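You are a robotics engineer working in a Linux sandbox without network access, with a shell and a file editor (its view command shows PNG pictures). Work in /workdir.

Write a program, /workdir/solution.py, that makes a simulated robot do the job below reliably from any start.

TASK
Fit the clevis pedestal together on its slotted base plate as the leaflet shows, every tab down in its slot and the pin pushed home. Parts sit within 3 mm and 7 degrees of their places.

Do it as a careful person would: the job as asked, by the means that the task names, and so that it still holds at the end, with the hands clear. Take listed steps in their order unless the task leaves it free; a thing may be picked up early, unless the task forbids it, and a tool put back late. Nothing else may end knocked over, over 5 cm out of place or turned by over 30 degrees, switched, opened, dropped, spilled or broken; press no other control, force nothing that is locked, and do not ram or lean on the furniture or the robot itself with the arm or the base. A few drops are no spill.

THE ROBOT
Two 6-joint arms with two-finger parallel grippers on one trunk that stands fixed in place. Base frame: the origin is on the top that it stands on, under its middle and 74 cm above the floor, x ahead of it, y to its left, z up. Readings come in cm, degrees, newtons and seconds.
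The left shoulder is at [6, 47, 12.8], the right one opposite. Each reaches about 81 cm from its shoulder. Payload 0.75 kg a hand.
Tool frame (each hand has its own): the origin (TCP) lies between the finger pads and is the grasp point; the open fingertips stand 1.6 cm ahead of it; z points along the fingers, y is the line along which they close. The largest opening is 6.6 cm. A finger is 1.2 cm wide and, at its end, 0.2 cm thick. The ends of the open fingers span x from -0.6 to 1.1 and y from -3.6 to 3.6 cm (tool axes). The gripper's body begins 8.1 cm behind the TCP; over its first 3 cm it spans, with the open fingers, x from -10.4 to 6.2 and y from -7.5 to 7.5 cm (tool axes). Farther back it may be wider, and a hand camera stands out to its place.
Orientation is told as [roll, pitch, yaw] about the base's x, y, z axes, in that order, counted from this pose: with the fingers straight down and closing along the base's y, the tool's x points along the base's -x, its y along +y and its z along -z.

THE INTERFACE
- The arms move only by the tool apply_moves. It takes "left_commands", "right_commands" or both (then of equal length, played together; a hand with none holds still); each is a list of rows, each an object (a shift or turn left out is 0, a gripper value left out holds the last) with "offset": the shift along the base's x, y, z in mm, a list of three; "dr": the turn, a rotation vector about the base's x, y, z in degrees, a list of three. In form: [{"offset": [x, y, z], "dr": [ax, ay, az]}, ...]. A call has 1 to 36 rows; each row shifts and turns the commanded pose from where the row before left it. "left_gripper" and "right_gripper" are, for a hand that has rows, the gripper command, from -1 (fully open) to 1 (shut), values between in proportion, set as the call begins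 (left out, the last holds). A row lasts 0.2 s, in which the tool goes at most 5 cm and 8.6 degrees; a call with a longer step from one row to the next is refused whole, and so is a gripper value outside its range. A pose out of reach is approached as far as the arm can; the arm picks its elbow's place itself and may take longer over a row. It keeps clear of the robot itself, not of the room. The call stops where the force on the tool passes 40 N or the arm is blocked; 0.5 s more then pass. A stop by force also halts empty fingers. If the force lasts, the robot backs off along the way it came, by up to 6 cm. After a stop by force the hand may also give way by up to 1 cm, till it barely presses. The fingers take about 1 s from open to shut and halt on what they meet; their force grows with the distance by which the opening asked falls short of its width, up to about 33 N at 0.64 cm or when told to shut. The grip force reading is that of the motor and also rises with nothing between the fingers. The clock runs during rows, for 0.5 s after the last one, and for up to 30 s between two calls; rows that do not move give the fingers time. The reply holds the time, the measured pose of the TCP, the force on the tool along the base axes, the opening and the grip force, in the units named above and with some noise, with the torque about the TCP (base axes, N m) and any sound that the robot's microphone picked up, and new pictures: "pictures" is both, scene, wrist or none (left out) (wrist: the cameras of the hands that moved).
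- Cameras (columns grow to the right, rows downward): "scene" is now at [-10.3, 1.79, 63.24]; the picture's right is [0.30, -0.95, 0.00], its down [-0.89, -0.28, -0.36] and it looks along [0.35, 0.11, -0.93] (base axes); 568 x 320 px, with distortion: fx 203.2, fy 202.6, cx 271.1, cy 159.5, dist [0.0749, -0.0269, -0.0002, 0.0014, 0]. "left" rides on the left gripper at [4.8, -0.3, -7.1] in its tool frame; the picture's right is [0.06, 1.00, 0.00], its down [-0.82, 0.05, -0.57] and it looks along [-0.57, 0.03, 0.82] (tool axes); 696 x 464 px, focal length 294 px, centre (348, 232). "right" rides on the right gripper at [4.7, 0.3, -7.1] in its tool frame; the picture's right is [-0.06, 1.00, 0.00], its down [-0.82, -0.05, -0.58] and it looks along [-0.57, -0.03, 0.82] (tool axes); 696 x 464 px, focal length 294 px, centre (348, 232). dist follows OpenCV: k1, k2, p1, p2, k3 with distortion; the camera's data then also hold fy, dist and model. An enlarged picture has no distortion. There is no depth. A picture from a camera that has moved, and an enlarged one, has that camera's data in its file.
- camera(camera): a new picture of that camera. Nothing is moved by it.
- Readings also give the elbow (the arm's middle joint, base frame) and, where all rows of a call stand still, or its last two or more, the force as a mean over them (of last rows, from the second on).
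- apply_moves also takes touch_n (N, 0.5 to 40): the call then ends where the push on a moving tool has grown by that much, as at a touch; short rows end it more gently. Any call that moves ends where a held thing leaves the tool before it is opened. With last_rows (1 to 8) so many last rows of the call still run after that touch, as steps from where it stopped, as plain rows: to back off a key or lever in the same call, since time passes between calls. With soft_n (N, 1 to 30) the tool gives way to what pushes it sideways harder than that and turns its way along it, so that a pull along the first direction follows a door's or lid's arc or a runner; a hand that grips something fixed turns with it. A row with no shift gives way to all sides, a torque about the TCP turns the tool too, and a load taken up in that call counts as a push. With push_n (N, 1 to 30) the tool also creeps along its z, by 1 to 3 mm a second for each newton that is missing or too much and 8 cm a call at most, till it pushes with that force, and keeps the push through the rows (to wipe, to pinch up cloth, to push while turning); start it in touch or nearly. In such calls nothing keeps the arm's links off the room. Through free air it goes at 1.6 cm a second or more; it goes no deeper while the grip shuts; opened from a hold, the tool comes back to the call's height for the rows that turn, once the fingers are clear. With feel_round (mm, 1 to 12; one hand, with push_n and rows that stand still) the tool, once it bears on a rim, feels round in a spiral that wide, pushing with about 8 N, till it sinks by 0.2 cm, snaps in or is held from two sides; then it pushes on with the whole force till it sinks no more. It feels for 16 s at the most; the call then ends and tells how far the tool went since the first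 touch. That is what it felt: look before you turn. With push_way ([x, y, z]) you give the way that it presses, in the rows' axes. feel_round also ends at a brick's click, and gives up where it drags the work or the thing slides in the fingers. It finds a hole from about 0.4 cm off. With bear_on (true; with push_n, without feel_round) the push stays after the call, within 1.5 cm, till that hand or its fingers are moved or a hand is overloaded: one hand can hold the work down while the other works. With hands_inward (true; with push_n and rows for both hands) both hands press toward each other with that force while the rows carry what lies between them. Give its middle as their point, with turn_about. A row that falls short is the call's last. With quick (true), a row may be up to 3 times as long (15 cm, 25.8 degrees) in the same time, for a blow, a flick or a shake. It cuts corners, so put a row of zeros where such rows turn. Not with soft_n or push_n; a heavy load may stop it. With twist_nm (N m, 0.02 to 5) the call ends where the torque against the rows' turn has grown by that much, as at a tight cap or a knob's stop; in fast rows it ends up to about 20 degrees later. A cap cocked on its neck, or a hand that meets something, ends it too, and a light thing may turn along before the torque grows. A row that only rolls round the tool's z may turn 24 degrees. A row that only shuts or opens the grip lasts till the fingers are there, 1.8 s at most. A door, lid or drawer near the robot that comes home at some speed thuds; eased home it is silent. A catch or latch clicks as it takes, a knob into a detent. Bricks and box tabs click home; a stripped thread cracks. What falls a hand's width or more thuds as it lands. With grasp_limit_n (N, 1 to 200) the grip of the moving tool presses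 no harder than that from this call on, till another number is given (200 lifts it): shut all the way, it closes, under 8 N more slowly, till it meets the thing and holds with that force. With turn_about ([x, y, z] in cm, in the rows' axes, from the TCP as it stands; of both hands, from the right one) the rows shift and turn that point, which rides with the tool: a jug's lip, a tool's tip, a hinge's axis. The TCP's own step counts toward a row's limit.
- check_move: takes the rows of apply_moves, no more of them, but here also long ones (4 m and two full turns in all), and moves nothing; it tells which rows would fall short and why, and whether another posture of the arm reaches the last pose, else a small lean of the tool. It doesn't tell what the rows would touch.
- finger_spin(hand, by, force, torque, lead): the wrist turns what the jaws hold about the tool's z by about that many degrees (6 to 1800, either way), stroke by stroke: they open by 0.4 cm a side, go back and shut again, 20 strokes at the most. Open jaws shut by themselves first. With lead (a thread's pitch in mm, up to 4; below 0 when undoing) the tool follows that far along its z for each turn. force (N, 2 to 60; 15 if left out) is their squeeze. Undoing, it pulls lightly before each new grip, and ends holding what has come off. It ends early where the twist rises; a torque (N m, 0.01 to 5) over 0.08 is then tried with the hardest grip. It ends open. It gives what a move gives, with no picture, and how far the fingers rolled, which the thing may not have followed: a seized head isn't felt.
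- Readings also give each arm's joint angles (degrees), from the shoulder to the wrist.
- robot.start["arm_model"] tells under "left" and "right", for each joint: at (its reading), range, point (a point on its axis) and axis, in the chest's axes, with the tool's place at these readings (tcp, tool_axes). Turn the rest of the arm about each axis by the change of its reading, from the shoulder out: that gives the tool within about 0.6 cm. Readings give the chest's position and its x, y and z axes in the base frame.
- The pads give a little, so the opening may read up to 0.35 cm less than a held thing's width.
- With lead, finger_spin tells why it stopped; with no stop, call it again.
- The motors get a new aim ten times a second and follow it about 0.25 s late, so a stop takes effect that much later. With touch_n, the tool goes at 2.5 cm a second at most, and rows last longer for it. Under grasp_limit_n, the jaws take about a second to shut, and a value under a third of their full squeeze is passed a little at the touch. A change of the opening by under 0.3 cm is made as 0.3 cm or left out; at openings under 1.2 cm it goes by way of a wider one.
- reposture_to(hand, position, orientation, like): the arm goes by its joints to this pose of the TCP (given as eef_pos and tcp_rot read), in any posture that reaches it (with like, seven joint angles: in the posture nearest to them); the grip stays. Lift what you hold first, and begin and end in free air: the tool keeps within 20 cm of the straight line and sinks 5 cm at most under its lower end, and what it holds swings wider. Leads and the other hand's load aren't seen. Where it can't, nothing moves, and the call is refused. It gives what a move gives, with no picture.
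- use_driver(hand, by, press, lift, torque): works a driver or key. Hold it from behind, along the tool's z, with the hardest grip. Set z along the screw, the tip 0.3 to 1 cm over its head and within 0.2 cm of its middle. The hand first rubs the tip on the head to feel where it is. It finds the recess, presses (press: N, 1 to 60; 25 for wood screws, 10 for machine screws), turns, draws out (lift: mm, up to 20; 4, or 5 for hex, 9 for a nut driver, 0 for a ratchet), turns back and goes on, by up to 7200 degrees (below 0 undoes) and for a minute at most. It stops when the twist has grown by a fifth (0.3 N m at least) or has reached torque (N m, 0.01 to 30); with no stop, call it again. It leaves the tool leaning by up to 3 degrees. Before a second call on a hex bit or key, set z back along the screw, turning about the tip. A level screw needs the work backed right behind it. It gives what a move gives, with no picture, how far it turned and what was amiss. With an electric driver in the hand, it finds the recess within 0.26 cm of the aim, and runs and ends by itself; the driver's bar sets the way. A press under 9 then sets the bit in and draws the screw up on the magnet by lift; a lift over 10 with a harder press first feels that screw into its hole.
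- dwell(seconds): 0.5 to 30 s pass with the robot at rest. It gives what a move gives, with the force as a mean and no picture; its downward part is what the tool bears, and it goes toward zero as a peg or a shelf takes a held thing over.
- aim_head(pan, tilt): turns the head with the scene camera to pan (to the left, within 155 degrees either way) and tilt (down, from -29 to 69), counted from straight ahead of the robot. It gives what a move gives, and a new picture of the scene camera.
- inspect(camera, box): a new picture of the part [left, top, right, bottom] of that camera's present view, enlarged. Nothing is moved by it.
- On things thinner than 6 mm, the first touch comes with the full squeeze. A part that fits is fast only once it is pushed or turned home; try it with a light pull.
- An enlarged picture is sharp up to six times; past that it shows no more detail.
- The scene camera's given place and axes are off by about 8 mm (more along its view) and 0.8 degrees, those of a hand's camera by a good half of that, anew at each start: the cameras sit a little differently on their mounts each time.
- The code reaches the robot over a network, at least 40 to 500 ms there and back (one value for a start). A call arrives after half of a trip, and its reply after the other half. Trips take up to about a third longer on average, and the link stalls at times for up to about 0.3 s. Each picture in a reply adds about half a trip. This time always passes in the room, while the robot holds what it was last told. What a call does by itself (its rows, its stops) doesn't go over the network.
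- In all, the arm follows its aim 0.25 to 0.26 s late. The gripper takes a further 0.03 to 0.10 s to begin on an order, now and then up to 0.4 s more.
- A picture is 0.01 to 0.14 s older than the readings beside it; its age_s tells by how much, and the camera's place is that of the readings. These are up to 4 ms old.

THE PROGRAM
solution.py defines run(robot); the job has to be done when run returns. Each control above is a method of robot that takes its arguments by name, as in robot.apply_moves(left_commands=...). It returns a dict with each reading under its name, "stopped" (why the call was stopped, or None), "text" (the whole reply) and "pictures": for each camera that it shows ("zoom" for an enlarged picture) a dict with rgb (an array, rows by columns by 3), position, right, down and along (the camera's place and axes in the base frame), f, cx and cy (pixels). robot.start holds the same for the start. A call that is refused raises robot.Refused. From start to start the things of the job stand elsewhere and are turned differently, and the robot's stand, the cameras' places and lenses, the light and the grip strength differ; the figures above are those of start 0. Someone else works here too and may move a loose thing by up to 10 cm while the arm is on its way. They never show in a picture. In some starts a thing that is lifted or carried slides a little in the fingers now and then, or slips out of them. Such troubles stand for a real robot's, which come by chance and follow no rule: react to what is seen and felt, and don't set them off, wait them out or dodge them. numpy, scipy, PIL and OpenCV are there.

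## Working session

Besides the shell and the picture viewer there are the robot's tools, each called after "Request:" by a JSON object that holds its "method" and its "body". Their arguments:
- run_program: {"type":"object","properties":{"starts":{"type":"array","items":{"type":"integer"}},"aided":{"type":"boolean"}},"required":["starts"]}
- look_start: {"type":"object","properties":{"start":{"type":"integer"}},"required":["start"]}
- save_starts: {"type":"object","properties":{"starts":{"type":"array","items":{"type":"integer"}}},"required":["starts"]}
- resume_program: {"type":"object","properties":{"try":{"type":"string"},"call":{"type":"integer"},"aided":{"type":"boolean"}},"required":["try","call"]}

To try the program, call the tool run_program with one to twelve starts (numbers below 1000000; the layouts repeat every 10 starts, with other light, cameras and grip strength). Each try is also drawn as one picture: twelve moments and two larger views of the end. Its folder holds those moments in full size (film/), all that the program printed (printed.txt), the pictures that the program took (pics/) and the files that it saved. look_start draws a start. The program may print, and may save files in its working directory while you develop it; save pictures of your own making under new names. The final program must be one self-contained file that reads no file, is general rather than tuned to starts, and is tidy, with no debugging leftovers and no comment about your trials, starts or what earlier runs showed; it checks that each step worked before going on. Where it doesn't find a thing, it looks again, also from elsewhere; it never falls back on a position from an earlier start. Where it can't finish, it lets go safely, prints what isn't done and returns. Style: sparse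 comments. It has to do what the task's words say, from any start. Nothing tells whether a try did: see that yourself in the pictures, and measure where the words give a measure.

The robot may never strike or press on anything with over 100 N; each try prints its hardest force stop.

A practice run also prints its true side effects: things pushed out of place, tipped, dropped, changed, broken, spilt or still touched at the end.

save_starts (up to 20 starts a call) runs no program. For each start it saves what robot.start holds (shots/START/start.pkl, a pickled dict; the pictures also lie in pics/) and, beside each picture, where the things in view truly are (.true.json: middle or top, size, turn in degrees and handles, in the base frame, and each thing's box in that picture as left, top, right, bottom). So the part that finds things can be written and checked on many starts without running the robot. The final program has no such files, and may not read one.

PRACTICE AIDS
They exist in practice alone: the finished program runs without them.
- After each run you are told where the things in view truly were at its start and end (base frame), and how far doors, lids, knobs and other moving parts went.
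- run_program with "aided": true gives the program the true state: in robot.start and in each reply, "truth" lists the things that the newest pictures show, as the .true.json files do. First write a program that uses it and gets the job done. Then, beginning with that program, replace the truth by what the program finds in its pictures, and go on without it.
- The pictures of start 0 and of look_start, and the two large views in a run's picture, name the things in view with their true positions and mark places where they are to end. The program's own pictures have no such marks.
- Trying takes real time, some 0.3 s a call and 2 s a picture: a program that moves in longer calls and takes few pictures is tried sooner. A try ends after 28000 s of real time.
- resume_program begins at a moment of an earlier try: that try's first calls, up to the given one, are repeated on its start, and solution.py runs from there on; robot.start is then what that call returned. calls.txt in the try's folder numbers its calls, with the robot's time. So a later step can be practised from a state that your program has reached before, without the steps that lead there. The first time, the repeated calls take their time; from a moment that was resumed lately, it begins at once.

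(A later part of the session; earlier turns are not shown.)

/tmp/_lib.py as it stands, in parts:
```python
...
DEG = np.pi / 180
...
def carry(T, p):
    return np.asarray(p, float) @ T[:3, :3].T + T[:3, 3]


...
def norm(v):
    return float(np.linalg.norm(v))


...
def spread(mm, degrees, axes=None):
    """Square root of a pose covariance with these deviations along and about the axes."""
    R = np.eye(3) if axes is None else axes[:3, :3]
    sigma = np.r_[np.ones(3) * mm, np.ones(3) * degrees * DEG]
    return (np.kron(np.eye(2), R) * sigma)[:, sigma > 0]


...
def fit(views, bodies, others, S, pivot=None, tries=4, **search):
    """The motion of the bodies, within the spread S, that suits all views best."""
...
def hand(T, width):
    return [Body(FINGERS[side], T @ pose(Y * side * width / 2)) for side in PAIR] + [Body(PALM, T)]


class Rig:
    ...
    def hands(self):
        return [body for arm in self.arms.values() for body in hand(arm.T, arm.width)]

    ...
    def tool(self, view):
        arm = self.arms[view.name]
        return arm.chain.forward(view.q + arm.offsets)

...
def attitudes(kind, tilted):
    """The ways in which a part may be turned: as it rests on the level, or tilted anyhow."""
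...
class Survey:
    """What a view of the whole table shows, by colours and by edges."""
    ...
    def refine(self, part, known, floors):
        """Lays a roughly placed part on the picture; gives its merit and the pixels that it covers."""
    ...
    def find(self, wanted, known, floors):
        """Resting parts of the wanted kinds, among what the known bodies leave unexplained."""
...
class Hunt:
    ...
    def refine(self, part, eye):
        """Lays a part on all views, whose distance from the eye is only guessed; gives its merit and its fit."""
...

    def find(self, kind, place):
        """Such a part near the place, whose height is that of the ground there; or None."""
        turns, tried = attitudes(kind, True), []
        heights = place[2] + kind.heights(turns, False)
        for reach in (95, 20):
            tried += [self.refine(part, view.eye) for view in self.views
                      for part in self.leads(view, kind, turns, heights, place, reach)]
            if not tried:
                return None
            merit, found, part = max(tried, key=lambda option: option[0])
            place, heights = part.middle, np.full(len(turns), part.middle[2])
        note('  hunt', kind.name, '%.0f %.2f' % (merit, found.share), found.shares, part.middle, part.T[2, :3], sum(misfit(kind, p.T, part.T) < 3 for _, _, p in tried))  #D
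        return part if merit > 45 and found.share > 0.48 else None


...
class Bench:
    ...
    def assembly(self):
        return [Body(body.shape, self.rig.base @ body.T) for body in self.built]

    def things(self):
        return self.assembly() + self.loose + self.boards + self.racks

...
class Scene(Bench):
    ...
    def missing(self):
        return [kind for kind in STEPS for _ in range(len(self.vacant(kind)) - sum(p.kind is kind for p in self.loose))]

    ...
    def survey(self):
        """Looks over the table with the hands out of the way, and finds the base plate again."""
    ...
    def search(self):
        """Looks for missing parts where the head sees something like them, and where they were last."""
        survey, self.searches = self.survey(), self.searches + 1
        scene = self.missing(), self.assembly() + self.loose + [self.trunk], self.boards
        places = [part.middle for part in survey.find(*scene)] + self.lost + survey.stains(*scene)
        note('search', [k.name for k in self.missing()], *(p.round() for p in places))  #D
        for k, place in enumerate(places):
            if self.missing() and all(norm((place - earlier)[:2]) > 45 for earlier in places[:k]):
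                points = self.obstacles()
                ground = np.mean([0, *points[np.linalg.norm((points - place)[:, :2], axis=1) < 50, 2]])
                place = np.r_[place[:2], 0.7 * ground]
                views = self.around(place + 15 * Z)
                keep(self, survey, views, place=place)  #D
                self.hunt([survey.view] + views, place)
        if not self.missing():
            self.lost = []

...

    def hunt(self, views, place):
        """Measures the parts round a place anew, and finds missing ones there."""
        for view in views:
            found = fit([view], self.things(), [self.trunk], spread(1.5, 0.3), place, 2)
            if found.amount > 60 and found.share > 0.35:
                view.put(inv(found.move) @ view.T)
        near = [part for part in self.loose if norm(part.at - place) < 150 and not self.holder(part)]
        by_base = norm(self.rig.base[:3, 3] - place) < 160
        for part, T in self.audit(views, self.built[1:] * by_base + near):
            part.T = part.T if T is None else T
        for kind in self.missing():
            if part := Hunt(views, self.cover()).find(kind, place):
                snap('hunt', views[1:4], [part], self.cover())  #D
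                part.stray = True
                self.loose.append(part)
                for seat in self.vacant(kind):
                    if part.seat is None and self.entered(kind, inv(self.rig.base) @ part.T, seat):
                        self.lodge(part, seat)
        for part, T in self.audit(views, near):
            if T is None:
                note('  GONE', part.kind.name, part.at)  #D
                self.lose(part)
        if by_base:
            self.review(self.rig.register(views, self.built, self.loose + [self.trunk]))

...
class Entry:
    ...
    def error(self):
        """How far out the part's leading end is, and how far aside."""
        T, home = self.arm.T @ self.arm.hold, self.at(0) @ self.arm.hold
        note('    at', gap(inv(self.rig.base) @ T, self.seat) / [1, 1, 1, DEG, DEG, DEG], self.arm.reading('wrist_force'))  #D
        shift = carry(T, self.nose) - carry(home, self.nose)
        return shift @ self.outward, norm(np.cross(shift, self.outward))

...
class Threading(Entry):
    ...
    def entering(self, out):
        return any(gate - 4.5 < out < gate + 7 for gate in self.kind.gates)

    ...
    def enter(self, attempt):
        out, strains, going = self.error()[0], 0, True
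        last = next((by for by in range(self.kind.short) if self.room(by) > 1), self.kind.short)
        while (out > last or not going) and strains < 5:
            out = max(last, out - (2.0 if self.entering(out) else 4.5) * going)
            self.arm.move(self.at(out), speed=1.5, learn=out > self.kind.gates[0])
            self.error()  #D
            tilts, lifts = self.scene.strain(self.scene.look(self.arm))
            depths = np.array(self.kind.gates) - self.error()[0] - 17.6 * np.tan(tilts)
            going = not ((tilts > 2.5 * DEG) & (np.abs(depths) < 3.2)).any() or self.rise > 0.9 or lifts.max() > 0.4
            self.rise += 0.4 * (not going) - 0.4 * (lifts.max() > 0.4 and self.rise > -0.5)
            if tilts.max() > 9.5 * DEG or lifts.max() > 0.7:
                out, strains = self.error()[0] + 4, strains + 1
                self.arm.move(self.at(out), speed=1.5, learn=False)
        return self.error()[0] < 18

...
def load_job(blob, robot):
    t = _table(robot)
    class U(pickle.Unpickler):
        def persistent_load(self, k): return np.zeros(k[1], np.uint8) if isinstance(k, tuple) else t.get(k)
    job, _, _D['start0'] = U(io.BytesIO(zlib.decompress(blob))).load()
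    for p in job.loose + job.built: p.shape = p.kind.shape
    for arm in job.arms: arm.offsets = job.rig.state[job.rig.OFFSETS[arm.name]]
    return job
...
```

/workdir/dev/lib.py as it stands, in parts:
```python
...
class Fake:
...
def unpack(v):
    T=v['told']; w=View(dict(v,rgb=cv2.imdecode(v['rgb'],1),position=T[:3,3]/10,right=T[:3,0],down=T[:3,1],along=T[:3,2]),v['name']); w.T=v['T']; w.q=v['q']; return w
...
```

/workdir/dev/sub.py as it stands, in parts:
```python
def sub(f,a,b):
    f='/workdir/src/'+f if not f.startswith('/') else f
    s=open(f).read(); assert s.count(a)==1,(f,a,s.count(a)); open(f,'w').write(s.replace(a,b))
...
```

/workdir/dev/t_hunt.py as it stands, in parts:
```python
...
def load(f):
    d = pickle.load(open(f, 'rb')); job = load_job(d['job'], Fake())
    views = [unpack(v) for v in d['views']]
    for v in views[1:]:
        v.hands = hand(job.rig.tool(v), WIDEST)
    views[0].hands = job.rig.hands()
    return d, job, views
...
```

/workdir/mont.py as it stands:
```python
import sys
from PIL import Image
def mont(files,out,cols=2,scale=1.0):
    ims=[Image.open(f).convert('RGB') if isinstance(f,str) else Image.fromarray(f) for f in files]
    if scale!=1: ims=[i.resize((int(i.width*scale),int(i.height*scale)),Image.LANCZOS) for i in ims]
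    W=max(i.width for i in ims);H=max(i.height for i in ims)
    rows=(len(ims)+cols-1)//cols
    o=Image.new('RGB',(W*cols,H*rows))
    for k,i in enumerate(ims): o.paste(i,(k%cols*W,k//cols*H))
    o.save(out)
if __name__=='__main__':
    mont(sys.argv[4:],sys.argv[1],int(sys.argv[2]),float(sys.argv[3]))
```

```bash
cd /workdir; cat dev/lib.py; cat dev/t_views.py; ls runs/033_start69/*.pkl; cat dev/dbg.py; grep -nE "search|hunt|==|TROUBLE" runs/033_start69/log.txt | cut -c1-200 | head -40
```

```text
import glob
_src=''.join(open(f).read() for f in sorted(glob.glob('/workdir/src/[a-y]*.py'))+['/workdir/dev/dbg.py'])
open('/tmp/_lib.py','w').write(_src)
exec(compile(_src,'/tmp/_lib.py','exec'))
import sys,pickle,time,json
sys.path.insert(0,'/workdir')
from mont import mont
np.set_printoptions(suppress=True,precision=2,linewidth=200)
def draw(view,bodies,others=(),s=2,crop=None,gamma=0.75):
    im=cv2.resize((255*(view.rgb/255.)**gamma).astype(np.uint8),None,fx=s,fy=s,interpolation=cv2.INTER_CUBIC); allp=[]
    for k,b in enumerate(bodies):
        t=Trace(view,[b],[o for o in list(bodies)+list(others) if o is not b],limit=5000)
        for p in view.project(t.points):
            q=(p+.5)*s-.5; allp.append(q); cv2.circle(im,tuple((q*16).round().astype(int)),14,[(255,0,0),(255,255,0),(0,255,255),(255,0,255)][k%4],-1,cv2.LINE_AA,4)
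    if crop and allp:
        a=np.maximum(np.min(allp,0)-crop,0).astype(int);b=(np.max(allp,0)+crop).astype(int); im=im[a[1]:b[1],a[0]:b[0]]
    return np.ascontiguousarray(im)
def pan(s,run='014'):
    d=pickle.load(open(f'/workdir/runs/{run}_start{s}/pan.pkl','rb')); T=d['T']
    return View(dict(d,position=T[:3,3]/10,right=T[:3,0],down=T[:3,1],along=T[:3,2]),'scene'),d
KINDS={k.name:k for k in STEPS}; KINDS['slotted base plate']=PLINTH; SHAPES={n:k.shape for n,k in KINDS.items()}
def true_bodies(truth):
    out=[]
    for t in truth:
        if t['name'] not in SHAPES: continue
        sh=SHAPES[t['name']]; c=(sh.rows[:,:3].min(0)+sh.rows[:,:3].max(0))/2
        out.append(Part(KINDS[t['name']],level(*np.array(t['centre'])*10,t['yaw']*DEG)@pose(-c)))
    return out
class Fake:
    class Refused(Exception): pass
    def __init__(s): s.start=pickle.load(open('/workdir/shots/0/start.pkl','rb'))
    def check_move(s,**k): return {'text':''}
def jobat(run,clock):
    f=max(f for f in glob.glob(f'/workdir/runs/{run}/job_*.z') if float(f.split('_')[-2])<=clock)
    return load_job(open(f,'rb').read(),Fake())
def unpack(v):
    T=v['told']; w=View(dict(v,rgb=cv2.imdecode(v['rgb'],1),position=T[:3,3]/10,right=T[:3,0],down=T[:3,1],along=T[:3,2]),v['name']); w.T=v['T']; w.q=v['q']; return w
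def put_arm(job, arm, T, width=None):
    q = arm.chain.posture(T) - arm.offsets; told = arm.chain.forward(q); r = job.link.readings = dict(job.link.readings)
    r[arm.name + '_eef_pos'] = told[:3, 3] / 10
    r[arm.name + '_tcp_rot'] = Rotation.from_matrix(told[:3, :3] @ DOWN).as_euler('xyz', degrees=True)
    r[arm.name + '_joint angles'] = np.insert(q / DEG, 2, 0)
    if width is not None: r[arm.name + '_width'] = width / 10
exec(open('/workdir/dev/lib.py').read())
d = pickle.load(open(sys.argv[1], 'rb')); job = load_job(d['job'], Fake())
views = [unpack(v) for v in d['views']]
tr = [t for t in d['truth'] or [] if d['place'] is None or norm(np.array(t['centre'][:2]) * 10 - d['place'][:2]) < 120]
print(d['place'], [(t['name'], t['centre'], t['yaw']) for t in tr])
ims = [cv2.resize(draw(v, job.things(), [job.trunk], s=1), (696, 464)) for v in views]
ims = [im if k == 0 else im[::-1, ::-1] for k, im in enumerate(ims)]
ims += [0 * ims[0]] * (len(ims) % 2)
cv2.imwrite('/tmp/a.png', np.vstack([np.hstack(ims[k:k + 2]) for k in range(0, len(ims), 2)])[..., ::-1])
runs/033_start69/pan0060.pkl
runs/033_start69/pan0364.pkl
runs/033_start69/pan0464.pkl
runs/033_start69/pan0508.pkl
runs/033_start69/pan0556.pkl
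runs/033_start69/pan0735.pkl
runs/033_start69/pan0785.pkl
runs/033_start69/pan0834.pkl
runs/033_start69/pan0880.pkl
runs/033_start69/pan0934.pkl
runs/033_start69/pan0984.pkl
runs/033_start69/pan1032.pkl
runs/033_start69/pan1076.pkl
runs/033_start69/pan1127.pkl
runs/033_start69/pan1177.pkl
runs/033_start69/pan1222.pkl
runs/033_start69/pan1267.pkl
runs/033_start69/pan1322.pkl
runs/033_start69/pan1372.pkl
runs/033_start69/pan1417.pkl
runs/033_start69/pan1461.pkl
runs/033_start69/pan1511.pkl
runs/033_start69/pan1561.pkl
runs/033_start69/pan1610.pkl
runs/033_start69/pan1653.pkl
runs/033_start69/pan1707.pkl
runs/033_start69/pan1758.pkl
runs/033_start69/pan1792.pkl
runs/033_start69/pan1838.pkl
runs/033_start69/pan1892.pkl
runs/033_start69/pan1942.pkl
runs/033_start69/pan1990.pkl
runs/033_start69/pan2034.pkl
runs/033_start69/pan2088.pkl
runs/033_start69/pan2138.pkl
runs/033_start69/pan2186.pkl
runs/033_start69/pan2232.pkl
runs/033_start69/pan2287.pkl
runs/033_start69/pan2337.pkl
runs/033_start69/pan2385.pkl


import pickle, time, os
np.set_printoptions(suppress=True, precision=2, linewidth=250)
cv2.setNumThreads(1)
_D = {'n': 0, 'job': None, 'log': None}
def watch_job(job):
    _D['job'] = job; _D['log'] = open('log.txt', 'w')
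def note(*a):
    if _D['log']: print('%.0f' % _D['job'].link.readings['clock'], *a, file=_D['log'], flush=True)
def describe(h):
    T = h.tool; return f"| {h.arm.name[0]} tip{carry(h.grip,TIP).round()} at{T[:3,3].round()} z{T[:3,2]} face{np.arctan2(-T[1,0],-T[0,0])/DEG:.0f}"
def snap(tag, views, bodies, others=()):
    if not _D['log'] or not views: return
    ims = []
    for view in views:
        im = (255 * (view.rgb / 255.) ** .75).astype(np.uint8)
        for k, group in enumerate([bodies[:1], bodies[1:]]):
            if group:
                t = Trace(view, group, [o for o in list(bodies) + list(others) if o not in group], limit=2500)
                for p in view.project(t.points): cv2.circle(im, tuple((p * 16).round().astype(int)), 7, [(255, 0, 0), (255, 255, 0)][k], -1, cv2.LINE_AA, 4)
        ims.append((im[::-1, ::-1, ::-1] if view.name != 'scene' else im[..., ::-1]))
    h = min(len(i) for i in ims)
    cv2.imwrite('d%04.0f_%s.jpg' % (_D['job'].link.readings['clock'], tag), np.hstack([i[:h] for i in ims]))
def keep(job, survey, views=(), lost=(), place=None):
    if not _D['log']: return
    pack = lambda v: dict(name=v.name, rgb=cv2.imencode('.png', v.rgb)[1], f=v.f, cx=v.centre[0] + .5, cy=v.centre[1] + .5, T=v.T, told=v.told, q=v.q)
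    truth = job.link.call('camera', camera='scene').get('truth')
    pickle.dump(dict(views=[pack(v) for v in [survey.view, *views]], truth=truth, place=place, job=save_job(job, False), lost=[(p.kind.name, p.T) for p in lost], start={k: v for k, v in (_D.get('start0') or job.link.robot.start).items() if k != 'pictures'}),
                open('pan%04.0f.pkl' % job.link.readings['clock'], 'wb'))
import io, zlib, base64
def _table(robot):
    t = {k: v for k, v in globals().items() if (isinstance(v, (Shape, Kind)) and k.isupper()) or (isinstance(v, type) and v.__module__ == Shape.__module__)}
    for i, k in enumerate(STEPS):
        t['k%d' % i] = k
        if k.rack: t['r%d' % i] = k.rack
        for j, s in enumerate(k.seats): t['s%d_%d' % (i, j)] = s
    t['robot'] = robot
    return t
def save_job(job, write=True):
    if not _D['log']: return
    ids = {id(v): k for k, v in _table(job.link.robot).items()}
    class P(pickle.Pickler):
        def persistent_id(self, o):
            if isinstance(o, np.ndarray) and o.ndim == 3 and o.dtype == np.uint8: return ('rgb', o.shape)
            return ids.get(id(o))
        def reducer_override(self, o):
            if id(type(o)) in ids: return (object.__new__, (type(o),), dict(vars(o)))
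            return NotImplemented
    b = io.BytesIO(); P(b).dump((job, job.link.robot.start.get('arm_model'), _D.get('start0') or job.link.robot.start))
    if not write: return zlib.compress(b.getvalue())
    open('job_%04.0f_%d.z' % (job.link.readings['clock'], _D['n']), 'wb').write(zlib.compress(b.getvalue()))
def load_job(blob, robot):
    t = _table(robot)
    class U(pickle.Unpickler):
        def persistent_load(self, k): return np.zeros(k[1], np.uint8) if isinstance(k, tuple) else t.get(k)
    job, _, _D['start0'] = U(io.BytesIO(zlib.decompress(blob))).load()
    for p in job.loose + job.built: p.shape = p.kind.shape
    for arm in job.arms: arm.offsets = job.rig.state[job.rig.OFFSETS[arm.name]]
    return job
def count(control, reply):
    _D['n'] += 1
    if reply.get('clock', 0) > _D.get('cap', 1500): raise RuntimeError('cap')
    if reply.get('stopped'): note('    STOP', control, reply['stopped'])
    text = reply.get('text', '')
    if 'sound' in text or 'heard' in text: note('    SOUND', [l for l in text.split('\n') if 'sound' in l or 'heard' in l])
19:60 == long web | r tip[ 0.  0. 29.] at[ 201. -177.   57.] z[-0.  0. -1.] face1 | r tip[ 0.  0. 29.] at[164.  -4.  51.] z[ 0.  0. -1.] face76 True
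39:126 == long web | r tip[ 0.  0. 29.] at[ 202. -222.   56.] z[-0.  0. -1.] face1 | r tip[ 0.  0. 29.] at[200. -12.  51.] z[ 0.  0. -1.] face76 True
68:185 == cross web | r tip[ 2.  0. 33.] at[ 200. -267.   60.] z[-0.  0. -1.] face1 | r tip[ 2.  0. 33.] at[172. -54.  55.] z[ 0.  0. -1.] face-14 True
89:240 == cross web | r tip[ 2.  0. 33.] at[ 201. -312.   60.] z[-0.  0. -1.] face1 | r tip[ 2.  0. 33.] at[182. -10.  55.] z[ 0.  0. -1.] face-14 True
115:299 == cross web | r tip[ 2.  0. 33.] at[ 201. -357.   60.] z[-0.  0. -1.] face1 | r tip[ 2.  0. 33.] at[192.  34.  55.] z[ 0.  0. -1.] face-14 True
123:329 TROUBLE the right hand has lost its load 
126:342 search ['cross web'] [ 220. -401.    3.] [ 215. -308.  114.] [ 212. -394.   15.] [ 147. -408.   15.] [ 168. -496.   15.]
130:364   hunt cross web 280 0.61 [0.47 0.55 0.77] [ 215.67 -398.52    6.7 ] [-0.01 -0.99 -0.11] 31
131:364 == cross web | r tip[ 0. -2. 25.] at[ 219. -404.   20.] z[ 0.    0.11 -0.99] face4 | r tip[ 0. -2. 25.] at[297. -97.  68.] z[-0.    0.71 -0.71] face-175 | l tip[33.  0. 15.] at[337. -79.  66.]
135:430 TROUBLE the cross web is not where it was 
139:443 search ['cross web'] [ 187. -440.    3.] [ 213. -399.    5.] [ 185. -427.   15.] [ 167. -496.   15.] [ 196. -197.   15.]
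143:464   hunt cross web 1 0.31 [0.1  0.34] [ 115.87 -479.84   98.61] [0.61 0.68 0.4 ] 1
147:508   hunt cross web -13 0.29 [0.19 0.53 0.19] [ 125.01 -373.29   50.27] [ 0.83 -0.04 -0.55] 1
151:556   hunt cross web 57 0.61 [0.36 0.64] [ 134.96 -576.64   64.54] [-0.91 -0.26 -0.31] 1
152:556 == cross web | r tip[ 2.  0. 33.] at[ 126. -591.   78.] z[-0.14  0.23 -0.96] face-135 | r tip[ 2.  0. 33.] at[ 315. -168.  101.] z[ 0.    0.83 -0.56] face90 | l tip[33.  0. 15.] at[ 315. -132.
155:692 TROUBLE the cross web is not where it was 
159:712 search ['cross web'] [ 187. -440.    3.] [ 135. -577.   65.] [ 185. -427.   15.] [ 167. -496.   15.] [ 96. 349.  15.]
163:735   hunt cross web 8 0.36 [0.07 0.38] [ 108.66 -497.68   62.1 ] [ 0.79 -0.6   0.1 ] 1
167:785   hunt cross web 23 0.36 [0.18 0.65] [  66.24 -576.85   64.82] [-0.83  0.15  0.54] 2
171:834   hunt cross web 32 0.93 [0.93] [ 133.1  -660.49   39.  ] [0.51 0.83 0.24] 1
175:880   hunt cross web -1 0.29 [0.12 0.77] [-32.78 287.64  57.33] [0.54 0.79 0.28] 1
177:912 search ['cross web'] [ 187. -440.    3.] [ 135. -577.   65.] [ 185. -427.   15.] [ 167. -496.   15.] [ 96. 349.  15.]
181:934   hunt cross web -23 0.27 [0.56 0.19 0.16] [ 116.32 -355.99   74.93] [-0.79 -0.19  0.59] 1
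185:984   hunt cross web 17 0.35 [0.3  0.45] [ 186.08 -682.27   25.12] [-0.01 -0.35  0.94] 1
189:1032   hunt cross web 53 0.38 [0.59 0.12 0.64] [ 185.38 -440.34    3.87] [ 0.01 -1.    0.  ] 1
192:1076   hunt cross web 44 0.48 [0.47 0.49] [133.32 389.01  31.07] [-0.06  0.19  0.98] 1
194:1105 search ['cross web'] [ 187. -440.    3.] [ 135. -577.   65.] [ 185. -427.   15.] [ 167. -497.   15.] [ 96. 349.  15.]
198:1127   hunt cross web -19 0.26 [0.24 0.07 0.58] [ 183.28 -522.11   50.28] [-0.89 -0.15 -0.43] 1
202:1177   hunt cross web 26 0.37 [0.18 0.64] [  68.67 -577.38   68.51] [ 0.82 -0.17  0.54] 1
206:1222   hunt cross web 27 0.67 [0.67] [ 127.76 -647.25   34.61] [0.59 0.81 0.07] 1
210:1267   hunt cross web -6 0.22 [0.08 0.7 ] [-45.45 261.79  92.1 ] [ 0.95 -0.29  0.05] 1
212:1298 search ['cross web'] [ 187. -440.    3.] [ 135. -577.   65.] [ 185. -427.   15.] [ 167. -497.   15.] [ 96. 349.  15.]
216:1322   hunt cross web 11 0.35 [0.55 0.2 ] [ 119.63 -478.65   85.14] [-0.92 -0.01  0.38] 1
220:1372   hunt cross web 26 0.38 [0.24 0.63] [ 169.83 -667.64   65.47] [-0.78 -0.35  0.51] 1
224:1417   hunt cross web 74 0.43 [0.15 0.63 0.39] [ 183.54 -437.31   -0.75] [-0.01 -1.    0.  ] 3
227:1461   hunt cross web -21 0.24 [0.44 0.08] [ 53.78 274.33  70.14] [-0.96 -0.27 -0.04] 1
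229:1490 search ['cross web'] [ 187. -440.    3.] [ 135. -577.   65.] [ 185. -427.   15.] [ 167. -497.   15.] [ 96. 349.  15.]
233:1511   hunt cross web 7 0.33 [0.04 0.1  0.42] [ 119.44 -499.68   83.68] [-0.82 -0.56 -0.15] 1
237:1561   hunt cross web 48 0.44 [0.52 0.33] [ 141.11 -529.54   58.63] [ 0.62 -0.13  0.77] 1
241:1610   hunt cross web 71 0.41 [0.56 0.21 0.65] [ 184.93 -440.04    3.61] [ 0. -1.  0.] 4
```

```bash
cd /workdir; cat src/f_rig.py
```

```text
# ---------------------------------------------------------------- the hands and the cameras

FINGER = (block(-2, 7.4, 0, 2.8, 16, 15.9) + block(-22.7, 19.3, 5.5, 27.5, -42, -42.1),
          block(-27, 28, 6, 28, -49, -60) + block(-22.7, 19.3, 6, 28, -42, -81))
FINGER_EDGES = ([(15.14, 19.8, -22), (7.37, 3.6, 16)], [(7.37, 0, 16), (-1.97, 0, 16), (-21.96, 5.43, -40)],
                [(5.74, 4.95, -25), (8.34, 7.28, -41)])
FINGERS = {side: Shape(*(Hull(np.array(piece) * [1, side, 1]) for piece in FINGER)) for side in PAIR}
PALM = Shape(Hull(block(-34, 40, -76, 76, -80, -108)), Hull(block(25, 62, -12, 12, -66, -90)),
             Hull(block(-38, 38, -40, 40, -106, -240)), Hull(block(-114, -30, -24, 24, -104, -152)))
FOREARM = Shape(Hull(block(-40, 40, -40, 40, -30, 200)))


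def hand(T, width):
    return [Body(FINGERS[side], T @ pose(Y * side * width / 2)) for side in PAIR] + [Body(PALM, T)]


class Rig:
    """Keeps track of the base plate, of the joints' offsets and of how the cameras sit on their mounts."""
    PLATE = slice(0, 3)
    MOUNT = {'scene': slice(3, 9), 'left': slice(9, 15), 'right': slice(15, 21)}
    OFFSETS = {'left': slice(21, 27), 'right': slice(27, 33)}

    def __init__(self, link, arms):
        self.link, self.arms = link, {arm.name: arm for arm in arms}
        mount, offsets = np.r_[2.5, 3, 6, [0.35 * DEG] * 3], np.array([0.8, 0.8, 0.8, 2.5, 2.5, 2.5]) * DEG
        sigma = np.r_[0, 0, 0, 5, 5, 10, [0.6 * DEG] * 3, mount, mount, offsets, offsets]
        self.state, self.cov = np.zeros(len(sigma)), np.diag(sigma ** 2)
        self.lenses = dict(link.robot.start['pictures'])
        self.mounts = {arm.name: inv(arm.told()) @ camera_pose(self.lenses[arm.name]) for arm in arms}
        for arm in arms:
            arm.offsets = self.state[self.OFFSETS[arm.name]]

    @property
    def base(self):
        return level(*self.state[:2], PLATE, self.state[2])

    def loosen(self, mm, degrees):
        self.cov[self.PLATE, self.PLATE] += np.diag([mm, mm, degrees * DEG]) ** 2

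    def put(self, T):
        """Takes a rough new place for the base plate."""
        self.state[self.PLATE] = *T[:2, 3], yaw_of(T)
        self.cov[self.PLATE] = self.cov[:, self.PLATE] = 0
        self.loosen(12, 2)

    def seating(self, name):
        return motion(self.state[self.MOUNT[name]], np.zeros(3))

    def camera(self, name, T=None):
        if name == 'scene':
            return camera_pose(self.lenses[name]) @ self.seating(name)
        return (self.arms[name].T if T is None else T) @ self.mounts[name] @ self.seating(name)

    def hands(self):
        return [body for arm in self.arms.values() for body in hand(arm.T, arm.width)]

    def zoom(self, name, middle, width):
        """An enlarged picture; its middle and width are given in focal lengths."""
        lens = self.lenses[name]
        size = np.array(lens['rgb'].shape[1::-1])
        half = size / 2 * np.clip(width * lens['f'] / size[0], 0.14, 1)
        k1, k2 = lens.get('dist', (0, 0))[:2]
        r2 = min(middle @ middle, 1.5)
        middle = (middle * (1 + k1 * r2 + k2 * r2 ** 2) * lens['f'] + [lens['cx'], lens['cy']]).clip(half, size - half)
        corners = np.r_[middle - half, middle + half].round().astype(int).tolist()
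        return self.link.call('inspect', camera=name, box=corners)['pictures']['zoom']

    def panorama(self, pan, f=1000.0):
        """The table before the robot in one view, put together from enlarged pictures."""
        self.lenses['scene'] = self.link.call('aim_head', pan=pan, tilt=69)['pictures']['scene']
        p = carry(inv(self.camera('scene')), block(-40, 440, -460, 500, 0, 0))
        low, high = (p[:, :2] / p[:, 2:]).min(0), (p[:, :2] / p[:, 2:]).max(0)
        size, centre = tuple(((high - low) * f).astype(int)), -low * f
        total = 0
        for part in product((1 / 8, 3 / 8, 5 / 8, 7 / 8), (1 / 6, 3 / 6, 5 / 6)):
            tile = self.zoom('scene', low + (high - low) * part, 0.33 * (high - low)[0])
            rows, cols = (np.bartlett(n + 2)[1:-1] ** 3 for n in tile['rgb'].shape[:2])
            layers = np.dstack([tile['rgb'], np.ones(tile['rgb'].shape[:2])]) * np.outer(rows, cols)[..., None]
            scale = f / tile['f']
            shift = centre - 0.5 - scale * (np.array([tile['cx'], tile['cy']]) - 0.5)
            total += cv2.warpAffine(layers.astype(np.float32), np.c_[scale * np.eye(2), shift], size)
        rgb = (total[..., :3] / np.maximum(total[..., 3:], 1e-30)).round().astype(np.uint8)
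        view = View(dict(tile, rgb=rgb, f=f, cx=centre[0], cy=centre[1]), 'scene')
        view.T, view.hands = self.placed(view), self.hands()
        return view

    def view(self, name, around=None, span=None):
        """A new picture, enlarged so that it is span wide at the given point."""
        if around is None:
            picture = self.link.call('camera', camera=name)['pictures'][name]
        else:
            p = carry(inv(self.camera(name)), around)
            picture = self.zoom(name, p[:2] / max(p[2], 20), span / max(p[2], 20))
        view = View(picture, name)
        if name != 'scene':
            view.q = self.arms[name].joints(view.told @ inv(self.mounts[name]))
        view.T, view.hands = self.placed(view), self.hands()
        return view

    def placed(self, view):
        return view.told @ self.seating('scene') if view.name == 'scene' else self.camera(view.name, self.tool(view))

    def tool(self, view):
        arm = self.arms[view.name]
        return arm.chain.forward(view.q + arm.offsets)

    def sight_fingers(self, arm):
        """Finds the camera's place on the hand from where the open fingers show."""
        view = self.view(arm.name)
        view.T, view.hands = self.mounts[arm.name], []
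        edges = Shape(*(Wire((np.array(line) + Y * arm.width / 2) * [1, side, 1])
                        for line in FINGER_EDGES for side in PAIR))
        found = fit([view], [Body(edges, np.eye(4))], [], spread((2.5, 3, 6), 0.35, view.T), view.eye)
        if found.share > 0.7:
            mount, back = self.MOUNT[arm.name], np.kron(np.eye(2), view.T[:3, :3].T)
            self.state[mount] = gap(inv(view.T) @ inv(found.move) @ view.T, np.eye(4))
            self.cov[mount, mount] = back @ found.cov @ back.T + np.diag([0.4, 0.4, 1.0, *[0.15 * DEG] * 3]) ** 2
        return found.share > 0.7

    def rates(self, view, pivot):
        """How the base plate seems to move in this view with each of the unknowns."""
        def twists(T):
            R = T[:3, :3]
            return np.block([[R, np.cross(R.T, pivot - T[:3, 3]).T], [0 * R, R]])

        H = np.zeros((6, len(self.state)))
        H[:, self.PLATE] = twists(pose(self.base[:3, 3]))[:, [0, 1, 5]]
        H[:, self.MOUNT[view.name]] = -twists(view.T)
        if view.name != 'scene':
            arm = self.arms[view.name]
            H[:, self.OFFSETS[view.name]] = -arm.chain.twists(view.q + arm.offsets, pivot)
        return H

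    def register(self, views, built, others):
        """Lays what is built on each view and learns from that; gives the views that suit, their cameras put right."""
        good = []
        for view in views:
            base = self.base
            view.put(self.placed(view))
            pivot, H = base[:3, 3], self.rates(view, base[:3, 3])
            prior = H @ self.cov @ H.T + np.diag([0.4] * 3 + [0.1 * DEG] * 3) ** 2
            found = fit([view], [Body(body.shape, base @ body.T) for body in built], others,
                        np.linalg.cholesky(prior), pivot, crowd=2000, rounds=6)
            note('   register', view.name, '%.2f %.0f' % (found.share, found.amount), found.z)  #D
            if found.share < 0.42 or found.amount < 60:
                continue
            gain = self.cov @ H.T @ np.linalg.inv(prior)
            self.state += gain @ gap(found.move @ base, base)
            self.cov -= gain @ (prior - found.cov) @ gain.T
            if view.name != 'scene':
                offsets = self.OFFSETS[view.name]
                self.cov[offsets, offsets] += np.eye(6) * (0.03 * DEG) ** 2
            good.append((view, inv(found.move @ base) @ view.T))
        for view, T in good:
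            view.put(self.base @ T)
        return [view for view, _ in good]
```

```bash
cd /workdir; grep -h "  hunt " runs/02[6-9]_*/log.txt runs/03[0-2]_*/log.txt $(ls runs/033_*/log.txt | grep -v start69) | sed 's/  */ /g' | cut -c1-130 | sort -t' ' -k5 -n | head -40; echo; grep -h "  hunt " runs/033_start69/log.txt | sed 's/  */ /g' | sort -t' ' -k5 -n -r | head -12| cut -c1-130
```

```text
2202 hunt clevis pin -13 0.25 [0.29 0.23 0.26 0.3 0.2 ] [129.47 178.14 10.79] [ 0.05 -0.04 1. ] 1
2025 hunt clevis pin -9 0.26 [0.22 0.19 0.36 0.35 0.21] [129.02 179.74 10.85] [0.05 0.2 0.98] 2
1602 hunt clevis pin -6 0.29 [0.22 0.24 0.38 0.32 0.29] [129.11 181. 12.11] [0.01 0.36 0.93] 15
2263 hunt clevis pin -5 0.29 [0.36 0.2 ] [143.96 475.2 14.37] [ 0.21 -0.11 0.97] 1
1477 hunt clevis pin -4 0.28 [0.19 0.28 0.33 0.27 0.32] [130.7 180.94 12.29] [-0.02 -0.17 0.99] 7
1841 hunt clevis pin -2 0.29 [0.29 0.23 0.35 0.23 0.33] [130.88 180.95 12.25] [-0.01 0.39 0.92] 7
2325 hunt clevis pin -1 0.29 [0.36 0.13] [136.3 450.28 37.73] [0.81 0. 0.59] 1
1725 hunt clevis pin 0 0.30 [0.38 0.1 ] [135.47 450.29 37.86] [0.81 0.02 0.59] 1
1229 hunt clevis pin 2 0.32 [0.24 0.41] [ 56.4 349.04 30.68] [-0.05 -0.01 1. ] 1
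1664 hunt clevis pin 2 0.33 [0.38 0.27] [ 94.71 411.54 16.44] [0.11 0.04 0.99] 1
2147 hunt clevis pin 2 0.33 [0.32 0.34] [147.95 465.32 12.18] [ 0.08 -0.11 0.99] 1
1540 hunt clevis pin 3 0.29 [0.24 0.3 0.33 0.2 0.33] [149.72 181. 11.73] [ 0.03 -0.19 0.98] 7
1902 hunt clevis pin 3 0.28 [0.22 0.25 0.36 0.21 0.34] [141.69 181.18 12.16] [-0.01 -0.03 1. ] 5
1780 hunt clevis pin 4 0.27 [0.22 0.25 0.32 0.31 0.26] [130.55 180.08 10.94] [ 0.03 -0.09 1. ] 7
2386 hunt clevis pin 4 0.34 [0.25 0.53] [ 62.31 352.35 28.71] [-0. -0.06 1. ] 1
1170 hunt clevis pin 5 0.36 [0.47 0.18] [142.33 463.52 20.65] [ 0.37 -0.01 0.93] 1
1963 hunt clevis pin 5 0.29 [0.27 0.25 0.32 0.24 0.33] [141.7 181.19 12.14] [ 0. -0.15 0.99] 3
1292 hunt clevis pin 12 0.31 [0.25 0.34 0.33 0.41 0.23] [129.6 179.52 9.73] [0.06 0.05 1. ] 5
1354 hunt clevis pin 12 0.30 [0.15 0.29 0.36 0.32 0.33] [131.07 180.79 12.07] [-0.02 -0.14 0.99] 8
1416 hunt clevis pin 13 0.29 [0.22 0.3 0.38 0.3 0.25] [131.38 179.88 10.42] [0.04 0.04 1. ] 5
2086 hunt clevis pin 14 0.29 [0.25 0.2 0.37 0.44 0.2 ] [128.59 179.28 10.23] [ 0.03 -0.01 1. ] 3
1850 hunt clevis pin 23 0.26 [0.19 0.3 0.33 0.18 0.29] [139.62 254.6 11.31] [0.01 0.16 0.99] 1
1398 hunt clevis pin 25 0.30 [0.35 0.25 0.35 0.42 0.18] [128.75 174.62 11.57] [ 0.06 -0.18 0.98] 6
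943 hunt clevis pin 27 0.31 [0.36 0.26 0.32 0.41 0.21] [129.15 174.52 11.25] [ 0.07 -0.05 1. ] 6
1136 hunt clevis pin 32 0.31 [0.29 0.26 0.34 0.34 0.31] [129.97 173.08 9.84] [-0.01 -0.03 1. ] 2
1332 hunt clevis pin 35 0.24 [0.16 0.26 0.24 0.23 0.28] [140.6 253.82 12.36] [ 0.06 -0.18 0.98] 1
2365 hunt clevis pin 35 0.33 [0.37 0.3 0.3 0.34 0.34] [130.6 172.59 9.15] [ 0.02 -0.15 0.99] 8
2237 hunt clevis pin 36 0.24 [0.2 0.21 0.33 0.19 0.27] [129.28 254.91 11.48] [-0.06 -0.24 0.97] 2
2106 hunt clevis pin 37 0.30 [0.32 0.27 0.27 0.37 0.3 ] [128.35 175.07 11.04] [0.03 0.13 0.99] 8
877 hunt clevis pin 37 0.29 [0.39 0.25 0.28 0.29 0.27] [129.63 174.92 11.83] [-0.02 -0.06 1. ] 7
1720 hunt clevis pin 38 0.32 [0.37 0.28 0.37 0.36 0.21] [128.56 174.66 11.64] [ 0.03 -0.15 0.99] 9
1977 hunt clevis pin 39 0.23 [0.2 0.17 0.37 0.25 0.16] [128.57 256.89 16.27] [-0.19 -0.05 0.98] 1
2301 hunt clevis pin 39 0.33 [0.34 0.27 0.37 0.3 0.35] [130.29 172.78 9.57] [0.01 0.11 0.99] 8
1199 hunt clevis pin 40 0.32 [0.28 0.28 0.33 0.35 0.34] [130.4 173.11 10.05] [-0.01 -0.02 1. ] 3
1462 hunt clevis pin 40 0.33 [0.33 0.29 0.36 0.24 0.41] [130.4 172.74 9.68] [0.01 0.11 0.99] 6
1073 hunt clevis pin 41 0.32 [0.32 0.26 0.34 0.31 0.36] [130.24 172.68 9.8 ] [-0.01 -0.14 0.99] 2
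1654 hunt clevis pin 42 0.31 [0.25 0.21 0.37 0.39 0.32] [128.43 174.4 11.69] [ 0.01 -0.03 1. ] 9
1266 hunt clevis pin 43 0.32 [0.34 0.31 0.32 0.3 0.34] [130.15 174.85 11.57] [0. 0.12 0.99] 13
2172 hunt clevis pin 44 0.22 [0.21 0.27 0.21 0.23 0.17] [132.06 253.59 15.27] [-0.27 -0.06 0.96] 1
1913 hunt clevis pin 46 0.34 [0.34 0.26 0.36 0.36 0.37] [130.61 172.74 9.43] [0.02 0.1 0.99] 5

364 hunt cross web 280 0.61 [0.47 0.55 0.77] [ 215.67 -398.52 6.7 ] [-0.01 -0.99 -0.11] 31
2186 hunt cross web 83 0.43 [0.13 0.64 0.36] [ 182.49 -438.51 0.47] [-0.01 -1. -0. ] 3
1417 hunt cross web 74 0.43 [0.15 0.63 0.39] [ 183.54 -437.31 -0.75] [-0.01 -1. 0. ] 3
1792 hunt cross web 71 0.42 [0.1 0.62 0.39] [ 183.33 -437.93 -0.27] [-0.01 -1. 0. ] 2
1610 hunt cross web 71 0.41 [0.56 0.21 0.65] [ 184.93 -440.04 3.61] [ 0. -1. 0.] 4
556 hunt cross web 57 0.61 [0.36 0.64] [ 134.96 -576.64 64.54] [-0.91 -0.26 -0.31] 1
2385 hunt cross web 54 0.56 [0.13 0.68] [ 131.79 -573.21 56.83] [ 0.95 -0.27 0.16] 1
1032 hunt cross web 53 0.38 [0.59 0.12 0.64] [ 185.38 -440.34 3.87] [ 0.01 -1. 0. ] 1
1561 hunt cross web 48 0.44 [0.52 0.33] [ 141.11 -529.54 58.63] [ 0.62 -0.13 0.77] 1
1758 hunt cross web 47 0.47 [0.17 0.7 ] [ 58.84 -585.66 88.55] [ 0.97 -0.23 0.09] 1
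1076 hunt cross web 44 0.48 [0.47 0.49] [133.32 389.01 31.07] [-0.06 0.19 0.98] 1
2034 hunt cross web 41 0.47 [0.33 0.55] [138.22 390.96 38.63] [0.36 0.22 0.91] 1
```

```bash
cd /workdir; grep -h "  hunt " runs/02[6-9]_*/log.txt runs/03[0-2]_*/log.txt $(ls runs/033_*/log.txt | grep -v start69) | sed 's/  */ /g' | awk '$5>46' | cut -c1-130 | sort -t' ' -k5 -n | head -30
cat > /tmp/t.py <<'E'
exec(open('/workdir/dev/lib.py').read())
for f in ['0464','0735','1032','1417','1610']:
    d = pickle.load(open(f'/workdir/runs/033_start69/pan{f}.pkl', 'rb')); job = load_job(d['job'], Fake())
    views = [unpack(v) for v in d['views']]
    print(f, d['place'])
    for v in views:
        if v.name!='scene': v.hands = hand(job.rig.tool(v), 66)
        out=[]
        for mm,dg in ((1.5,.3),(3,.7),(5,1)):
            found = fit([v], job.things(), [job.trunk], spread(mm, dg), d['place'], 2)
            out.append('%.0f %.2f %s'%(found.amount, found.share, (carry(found.move,d['place'])-d['place']).round(1)))
        print('  ',v.name,*out,sep=' | ')
E
python /tmp/t.py
```

```text
1588 hunt clevis pin 47 0.26 [0.3 0.23 0.35 0.26 0.12] [129.02 255.45 13.01] [-0.08 -0.28 0.96] 3
1785 hunt clevis pin 47 0.25 [0.2 0.24 0.39 0.16 0.26] [129.85 254.73 11.54] [-0.07 -0.06 1. ] 3
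1525 hunt clevis pin 52 0.35 [0.34 0.29 0.33 0.37 0.4 ] [130.46 172.73 9.62] [ 0.01 -0.04 1. ] 7
1010 hunt clevis pin 54 0.24 [0.24 0.16 0.34 0.23 0.19] [128.96 256.06 14.57] [-0.13 -0.16 0.98] 1
2042 hunt clevis pin 57 0.35 [0.33 0.28 0.37 0.37 0.4 ] [130.42 172.75 9.54] [0.01 0.11 0.99] 8
699 hunt threaded boss 71 0.45 [0.52 0.26 0.28 0.78] [287.39 293.09 9.22] [-0.01 0.02 1. ] 28
761 hunt threaded boss 90 0.45 [0.51 0.33 0.26 0.57 0.65] [288.18 292.93 8.95] [0.01 0. 1. ] 54
824 hunt threaded boss 105 0.48 [0.24 0.2 0.51 0.71 0.69] [287.11 293.17 8.54] [-0.01 -0.01 1. ] 56
992 hunt threaded boss 111 0.55 [0.29 0.22 0.78 0.81] [302.29 322.96 6.43] [-0.01 -0. 1. ] 24
407 hunt end gusset 142 0.61 [0.74 0.27 0.74 0.78] [ 57.6 171.03 17.92] [-0.7 0.02 -0.72] 17
809 hunt threaded boss 143 0.60 [0.7 0.46 0.49 0.81] [258.78 349.66 9.49] [-0. -0.01 1. ] 50
806 hunt threaded boss 159 0.58 [0.65 0.73 0.81 0.46 0.23] [307.45 273.65 10.34] [-0.01 -0. 1. ] 62
646 hunt threaded boss 175 0.68 [0.67 0.73 0.62 0.7 ] [265.36 300.49 9.55] [-0.01 0. 1. ] 51
460 hunt cross web 181 0.75 [0.68 0.79] [ 144.65 -361.83 32.04] [ 0.01 -0. 1. ] 8
529 hunt end gusset 184 0.71 [0.7 0.77 0.54 0.86] [ 81.94 176.7 21.92] [ 1. -0. 0.] 20
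624 hunt end gusset 196 0.62 [0.12 0.64 0.69 0.8 0.7 ] [110.62 117.23 2.36] [-0. -1. -0.] 78
1035 hunt clevis pin 199 0.78 [0.71 0.72 0.87] [176.78 346.33 15.52] [-0.11 0.06 0.99] 43
1169 hunt clevis pin 199 0.80 [0.7 0.89 0.79] [ 7.46 287.28 11.51] [-0.07 -0.09 0.99] 49
1232 hunt clevis pin 199 0.66 [0.56 0.81 0.74 0.52] [209.39 346.9 10.45] [-0.09 0.11 0.99] 64
934 hunt threaded boss 199 0.67 [0.34 0.62 0.66 0.8 0.81] [273.03 247.88 10.85] [-0.18 -0.98 -0.01] 37
960 hunt threaded boss 204 0.57 [0.6 0.69 0.34 0.51 0.6 0.71] [218.93 96.66 10.16] [-0. 0.01 -1. ] 59
621 hunt end gusset 230 0.72 [0.6 0.76 0.81 0.69] [ 23.82 197.07 14.87] [-0.09 0.89 -0.45] 44
285 hunt threaded boss 237 0.64 [0.69 0.65 0.6 0.46 0.64 0.8 ] [289.25 89.98 10.88] [-0.44 0.57 0.7 ] 77
1552 hunt clevis lug 239 0.61 [0.47 0.73 0.22 0.77 0.8 ] [241.71 280.26 2.94] [-0.01 -1. 0.01] 81
717 hunt threaded boss 239 0.71 [0.74 0.73 0.82 0.56 0.75] [247.46 235.22 9.18] [-0.01 0. 1. ] 72
1437 hunt clevis pin 244 0.65 [0.28 0.82 0.82 0.74 0.5 ] [157.81 277.63 16.76] [-0.08 -0.2 0.98] 70
476 hunt end gusset 248 0.75 [0.57 0.69 0.85 0.81 0.77] [ 96.51 240.26 15.56] [-0.39 0.87 -0.31] 57
825 hunt threaded boss 254 0.74 [0.74 0.51 0.82 0.81 0.86] [285.18 266.88 9.65] [ 0. -0.01 1. ] 69
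1395 hunt clevis lug 255 0.71 [0.66 0.77 0.58 0.79] [ 75.32 308.12 37.84] [-0. 0.52 0.86] 10
654 hunt threaded boss 259 0.75 [0.7 0.65 0.84 0.79 0.75] [227.33 202.66 9.46] [-0.01 -0. 1. ] 73
0464 [ 186.63 -439.58    6.6 ]
   | scene | 278 0.69 [ 0.5  0.4 -1.2] | 278 0.69 [ 0.6  0.4 -1.2] | 278 0.69 [ 0.6  0.4 -1.3]
   | right | 431 0.65 [-2.4  3.8  0.7] | 455 0.68 [-2.5  3.8  1.8] | 458 0.69 [-1.   3.9  1.8]
   | right | 393 0.71 [-4.6  4.5 -2.5] | 395 0.72 [-4.8  5.  -3.1] | 396 0.72 [-4.9  5.1 -3.2]
0735 [ 186.6  -439.54    6.6 ]
   | scene | 277 0.69 [ 0.6  0.4 -1.3] | 278 0.69 [ 0.9  0.4 -1.4] | 276 0.69 [ 0.7  0.4 -1.4]
   | right | 430 0.64 [-2.3  3.9  0.6] | 447 0.67 [-1.4  3.9  1.8] | 459 0.69 [-1.5  3.9  2.2]
   | right | 383 0.70 [-4.6  4.8 -2.7] | 385 0.70 [-4.9  5.4 -3.4] | 386 0.70 [-4.9  5.5 -3.5]
1032 [ 167.44 -496.49    6.78]
   | scene | 273 0.68 [-0.2 -0.  -0.1] | 273 0.68 [ 0.  -0.  -0.1] | 273 0.68 [ 0.1 -0.  -0.1]
   | right | 11 0.89 [-0.   2.7 -0.3] | 11 0.90 [-0.   2.7 -0.3] | 11 0.89 [-0.   2.7 -0.3]
   | right | 354 0.69 [-4.2  3.9 -0.4] | 356 0.70 [-4.6  5.  -1.5] | 355 0.70 [-5.1  5.  -1.5]
1417 [ 167.47 -496.57    6.78]
   | scene | 276 0.69 [ 0.1 -0.  -0.1] | 275 0.69 [ 0.1 -0.  -0.1] | 274 0.69 [ 0.1 -0.  -0.1]
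   | right | 8 0.76 [-0.   2.6 -0.3] | 8 0.80 [-0.   2.6 -0.3] | 8 0.80 [-0.   2.7 -0.3]
   | right | 357 0.70 [-4.1  4.4 -0.9] | 363 0.72 [-5.7  5.5 -1.9] | 363 0.72 [-5.1  6.4 -3. ]
1610 [ 167.49 -496.63    6.78]
   | scene | 273 0.68 [ 0.4 -0.  -0.2] | 273 0.69 [ 0.4 -0.  -0.3] | 274 0.69 [ 0.4 -0.  -0.2]
   | right | 0 0.00 [0. 0. 0.] | 0 0.00 [0. 0. 0.] | 0 0.00 [0. 0. 0.]
   | right | 245 0.73 [-2.8  4.  -1.5] | 248 0.73 [-2.1  5.2 -3.1] | 249 0.74 [-1.6  5.9 -4. ]
```

```bash
cd /workdir; cat > /tmp/e.py <<'E'
exec(open('/workdir/dev/sub.py').read())
sub('fa_survey','''    def find(self, kind, place):
        """Such a part near the place, whose height is that of the ground there; or None."""
        turns, tried = attitudes(kind, True), []
''','''    def find(self, kind, place, hints):
        """Such a part near the place, whose height is that of the ground there, if two views agree on it."""
        turns = attitudes(kind, True)
        tried = [self.refine(copy(part), self.views[0].eye) for part in hints
                 if part.kind is kind and norm(part.middle - place) < 95]
''')
sub('fa_survey','return part if merit > 45 and found.share > 0.48 else None','return part if merit > 45 and (found.shares > 0.5).sum() > 1 else None')
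sub('i_eyes','''        places = [part.middle for part in survey.find(*scene)] + self.lost''','''        hints = survey.find(*scene)
        places = [part.middle for part in hints] + self.lost''')
sub('i_eyes','self.hunt([survey.view] + views, place)','self.hunt([survey.view] + views, place, hints)')
sub('i_eyes','def hunt(self, views, place):','def hunt(self, views, place, hints):')
sub('i_eyes','.find(kind, place):','.find(kind, place, hints):')
sub('k_job','''        out, strains, going = self.error()[0], 0, True
''','''        out, strains, stride = self.error()[0], 0, 4.5
''')
sub('k_job','''        while (out > last or not going) and strains < 5:
            out = max(last, out - (2.0 if self.entering(out) else 4.5) * going)
''','''        while (out > last or not stride) and strains < 5:
            out = max(last, out - (min(stride, 2) if self.entering(out) else stride))
''')
sub('k_job','''            going = not ((tilts > 2.5 * DEG) & (np.abs(depths) < 3.2)).any() or self.rise > 0.9 or lifts.max() > 0.4
            self.rise += 0.4 * (not going) - 0.4 * (lifts.max() > 0.4 and self.rise > -0.5)
''','''            caught = ((tilts > 2.5 * DEG) & (np.abs(depths) < 3.2)).any() and self.rise < 0.9 and lifts.max() < 0.4
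            stride = 0 if caught else 1.3 if tilts.max() > 4 * DEG else 4.5
            self.rise += 0.4 * caught - 0.4 * (lifts.max() > 0.4 and self.rise > -0.5)
''')
E
cat dev/sub.py; python /tmp/e.py
cat > /tmp/t.py <<'E'
exec(open('/workdir/dev/lib.py').read())
def note(*a): print(*a)
for f in sys.argv[1:]:
    d = pickle.load(open(f, 'rb')); job = load_job(d['job'], Fake())
    views = [unpack(v) for v in d['views']]
    for v in views:
        if v.name!='scene': v.hands = hand(job.rig.tool(v), 66)
    views[0].hands=job.rig.hands()
    hints=Survey(views[0]).find(job.missing(), job.assembly() + job.loose + [job.trunk], job.boards)
    print(f,[p.middle for p in hints])
    job.hunt(views,d['place'],hints); print([k.name for k in job.missing()])
E
python /tmp/t.py runs/033_start69/pan0464.pkl runs/033_start69/pan0735.pkl runs/033_start69/pan0364.pkl
```

```text
def sub(f,a,b):
    f='/workdir/src/'+f if not f.startswith('/') else f
    s=open(f).read(); assert s.count(a)==1,(f,a,s.count(a)); open(f,'w').write(s.replace(a,b))
def cut(f,a,z,b):
    "replace from marker a up to (not including) marker z (None: end) by b"
    f='/workdir/src/'+f if not f.startswith('/') else f
    s=open(f).read(); assert s.count(a)==1,(f,a,s.count(a)); i=s.index(a); j=len(s) if z is None else s.index(z,i+1); open(f,'w').write(s[:i]+b+s[j:])
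runs/033_start69/pan0464.pkl [array([ 186.63, -439.58,    2.54])]Traceback (most recent call last):
  File "/tmp/e.py", line 2, in <module>
    sub('fa_survey','''    def find(self, kind, place):
    ~~~^^^^^^^^^^^^^^^^^^^^^^^^^^^^^^^^^^^^^^^^^^^^^^^^
            """Such a part near the place, whose height is that of the ground there; or None."""
            ^^^^^^^^^^^^^^^^^^^^^^^^^^^^^^^^^^^^^^^^^^^^^^^^^^^^^^^^^^^^^^^^^^^^^^^^^^^^^^^^^^^^
    ...<5 lines>...
                     if part.kind is kind and norm(part.middle - place) < 95]
                     ^^^^^^^^^^^^^^^^^^^^^^^^^^^^^^^^^^^^^^^^^^^^^^^^^^^^^^^^
    ''')
    ^^^^
  File "<string>", line 3, in sub
FileNotFoundError: [Errno 2] No such file or directory: '/workdir/src/fa_survey'
Traceback (most recent call last):
  File "/tmp/t.py", line 11, in <module>
    job.hunt(views,d['place'],hints); print([k.name for k in job.missing()])
    ~~~~~~~~^^^^^^^^^^^^^^^^^^^^^^^^
TypeError: Scene.hunt() takes 3 positional arguments but 4 were given
```

```bash
cd /workdir; sed -i -E "s/sub\('(fa_survey|i_eyes|k_job)'/sub('\1.py'/" /tmp/e.py; python /tmp/e.py; python /tmp/t.py runs/033_start69/pan0464.pkl runs/033_start69/pan0735.pkl runs/033_start69/pan0364.pkl
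```

```text
runs/033_start69/pan0464.pkl [array([ 186.63, -439.58,    2.54])]
  hunt cross web 118 0.48 [0.59 0.27 0.62] [ 186.12 -440.4     3.38] [0. 1. 0.] 4
[]
runs/033_start69/pan0735.pkl [array([ 186.6 , -439.54,    2.53])]
  hunt cross web 111 0.47 [0.6  0.21 0.65] [ 185.31 -440.45    3.35] [-0. -1.  0.] 4
[]
runs/033_start69/pan0364.pkl [array([ 219.77, -401.25,    2.76])]
  hunt cross web 280 0.61 [0.47 0.55 0.77] [ 215.67 -398.52    6.7 ] [-0.01 -0.99 -0.11] 34
[]
```

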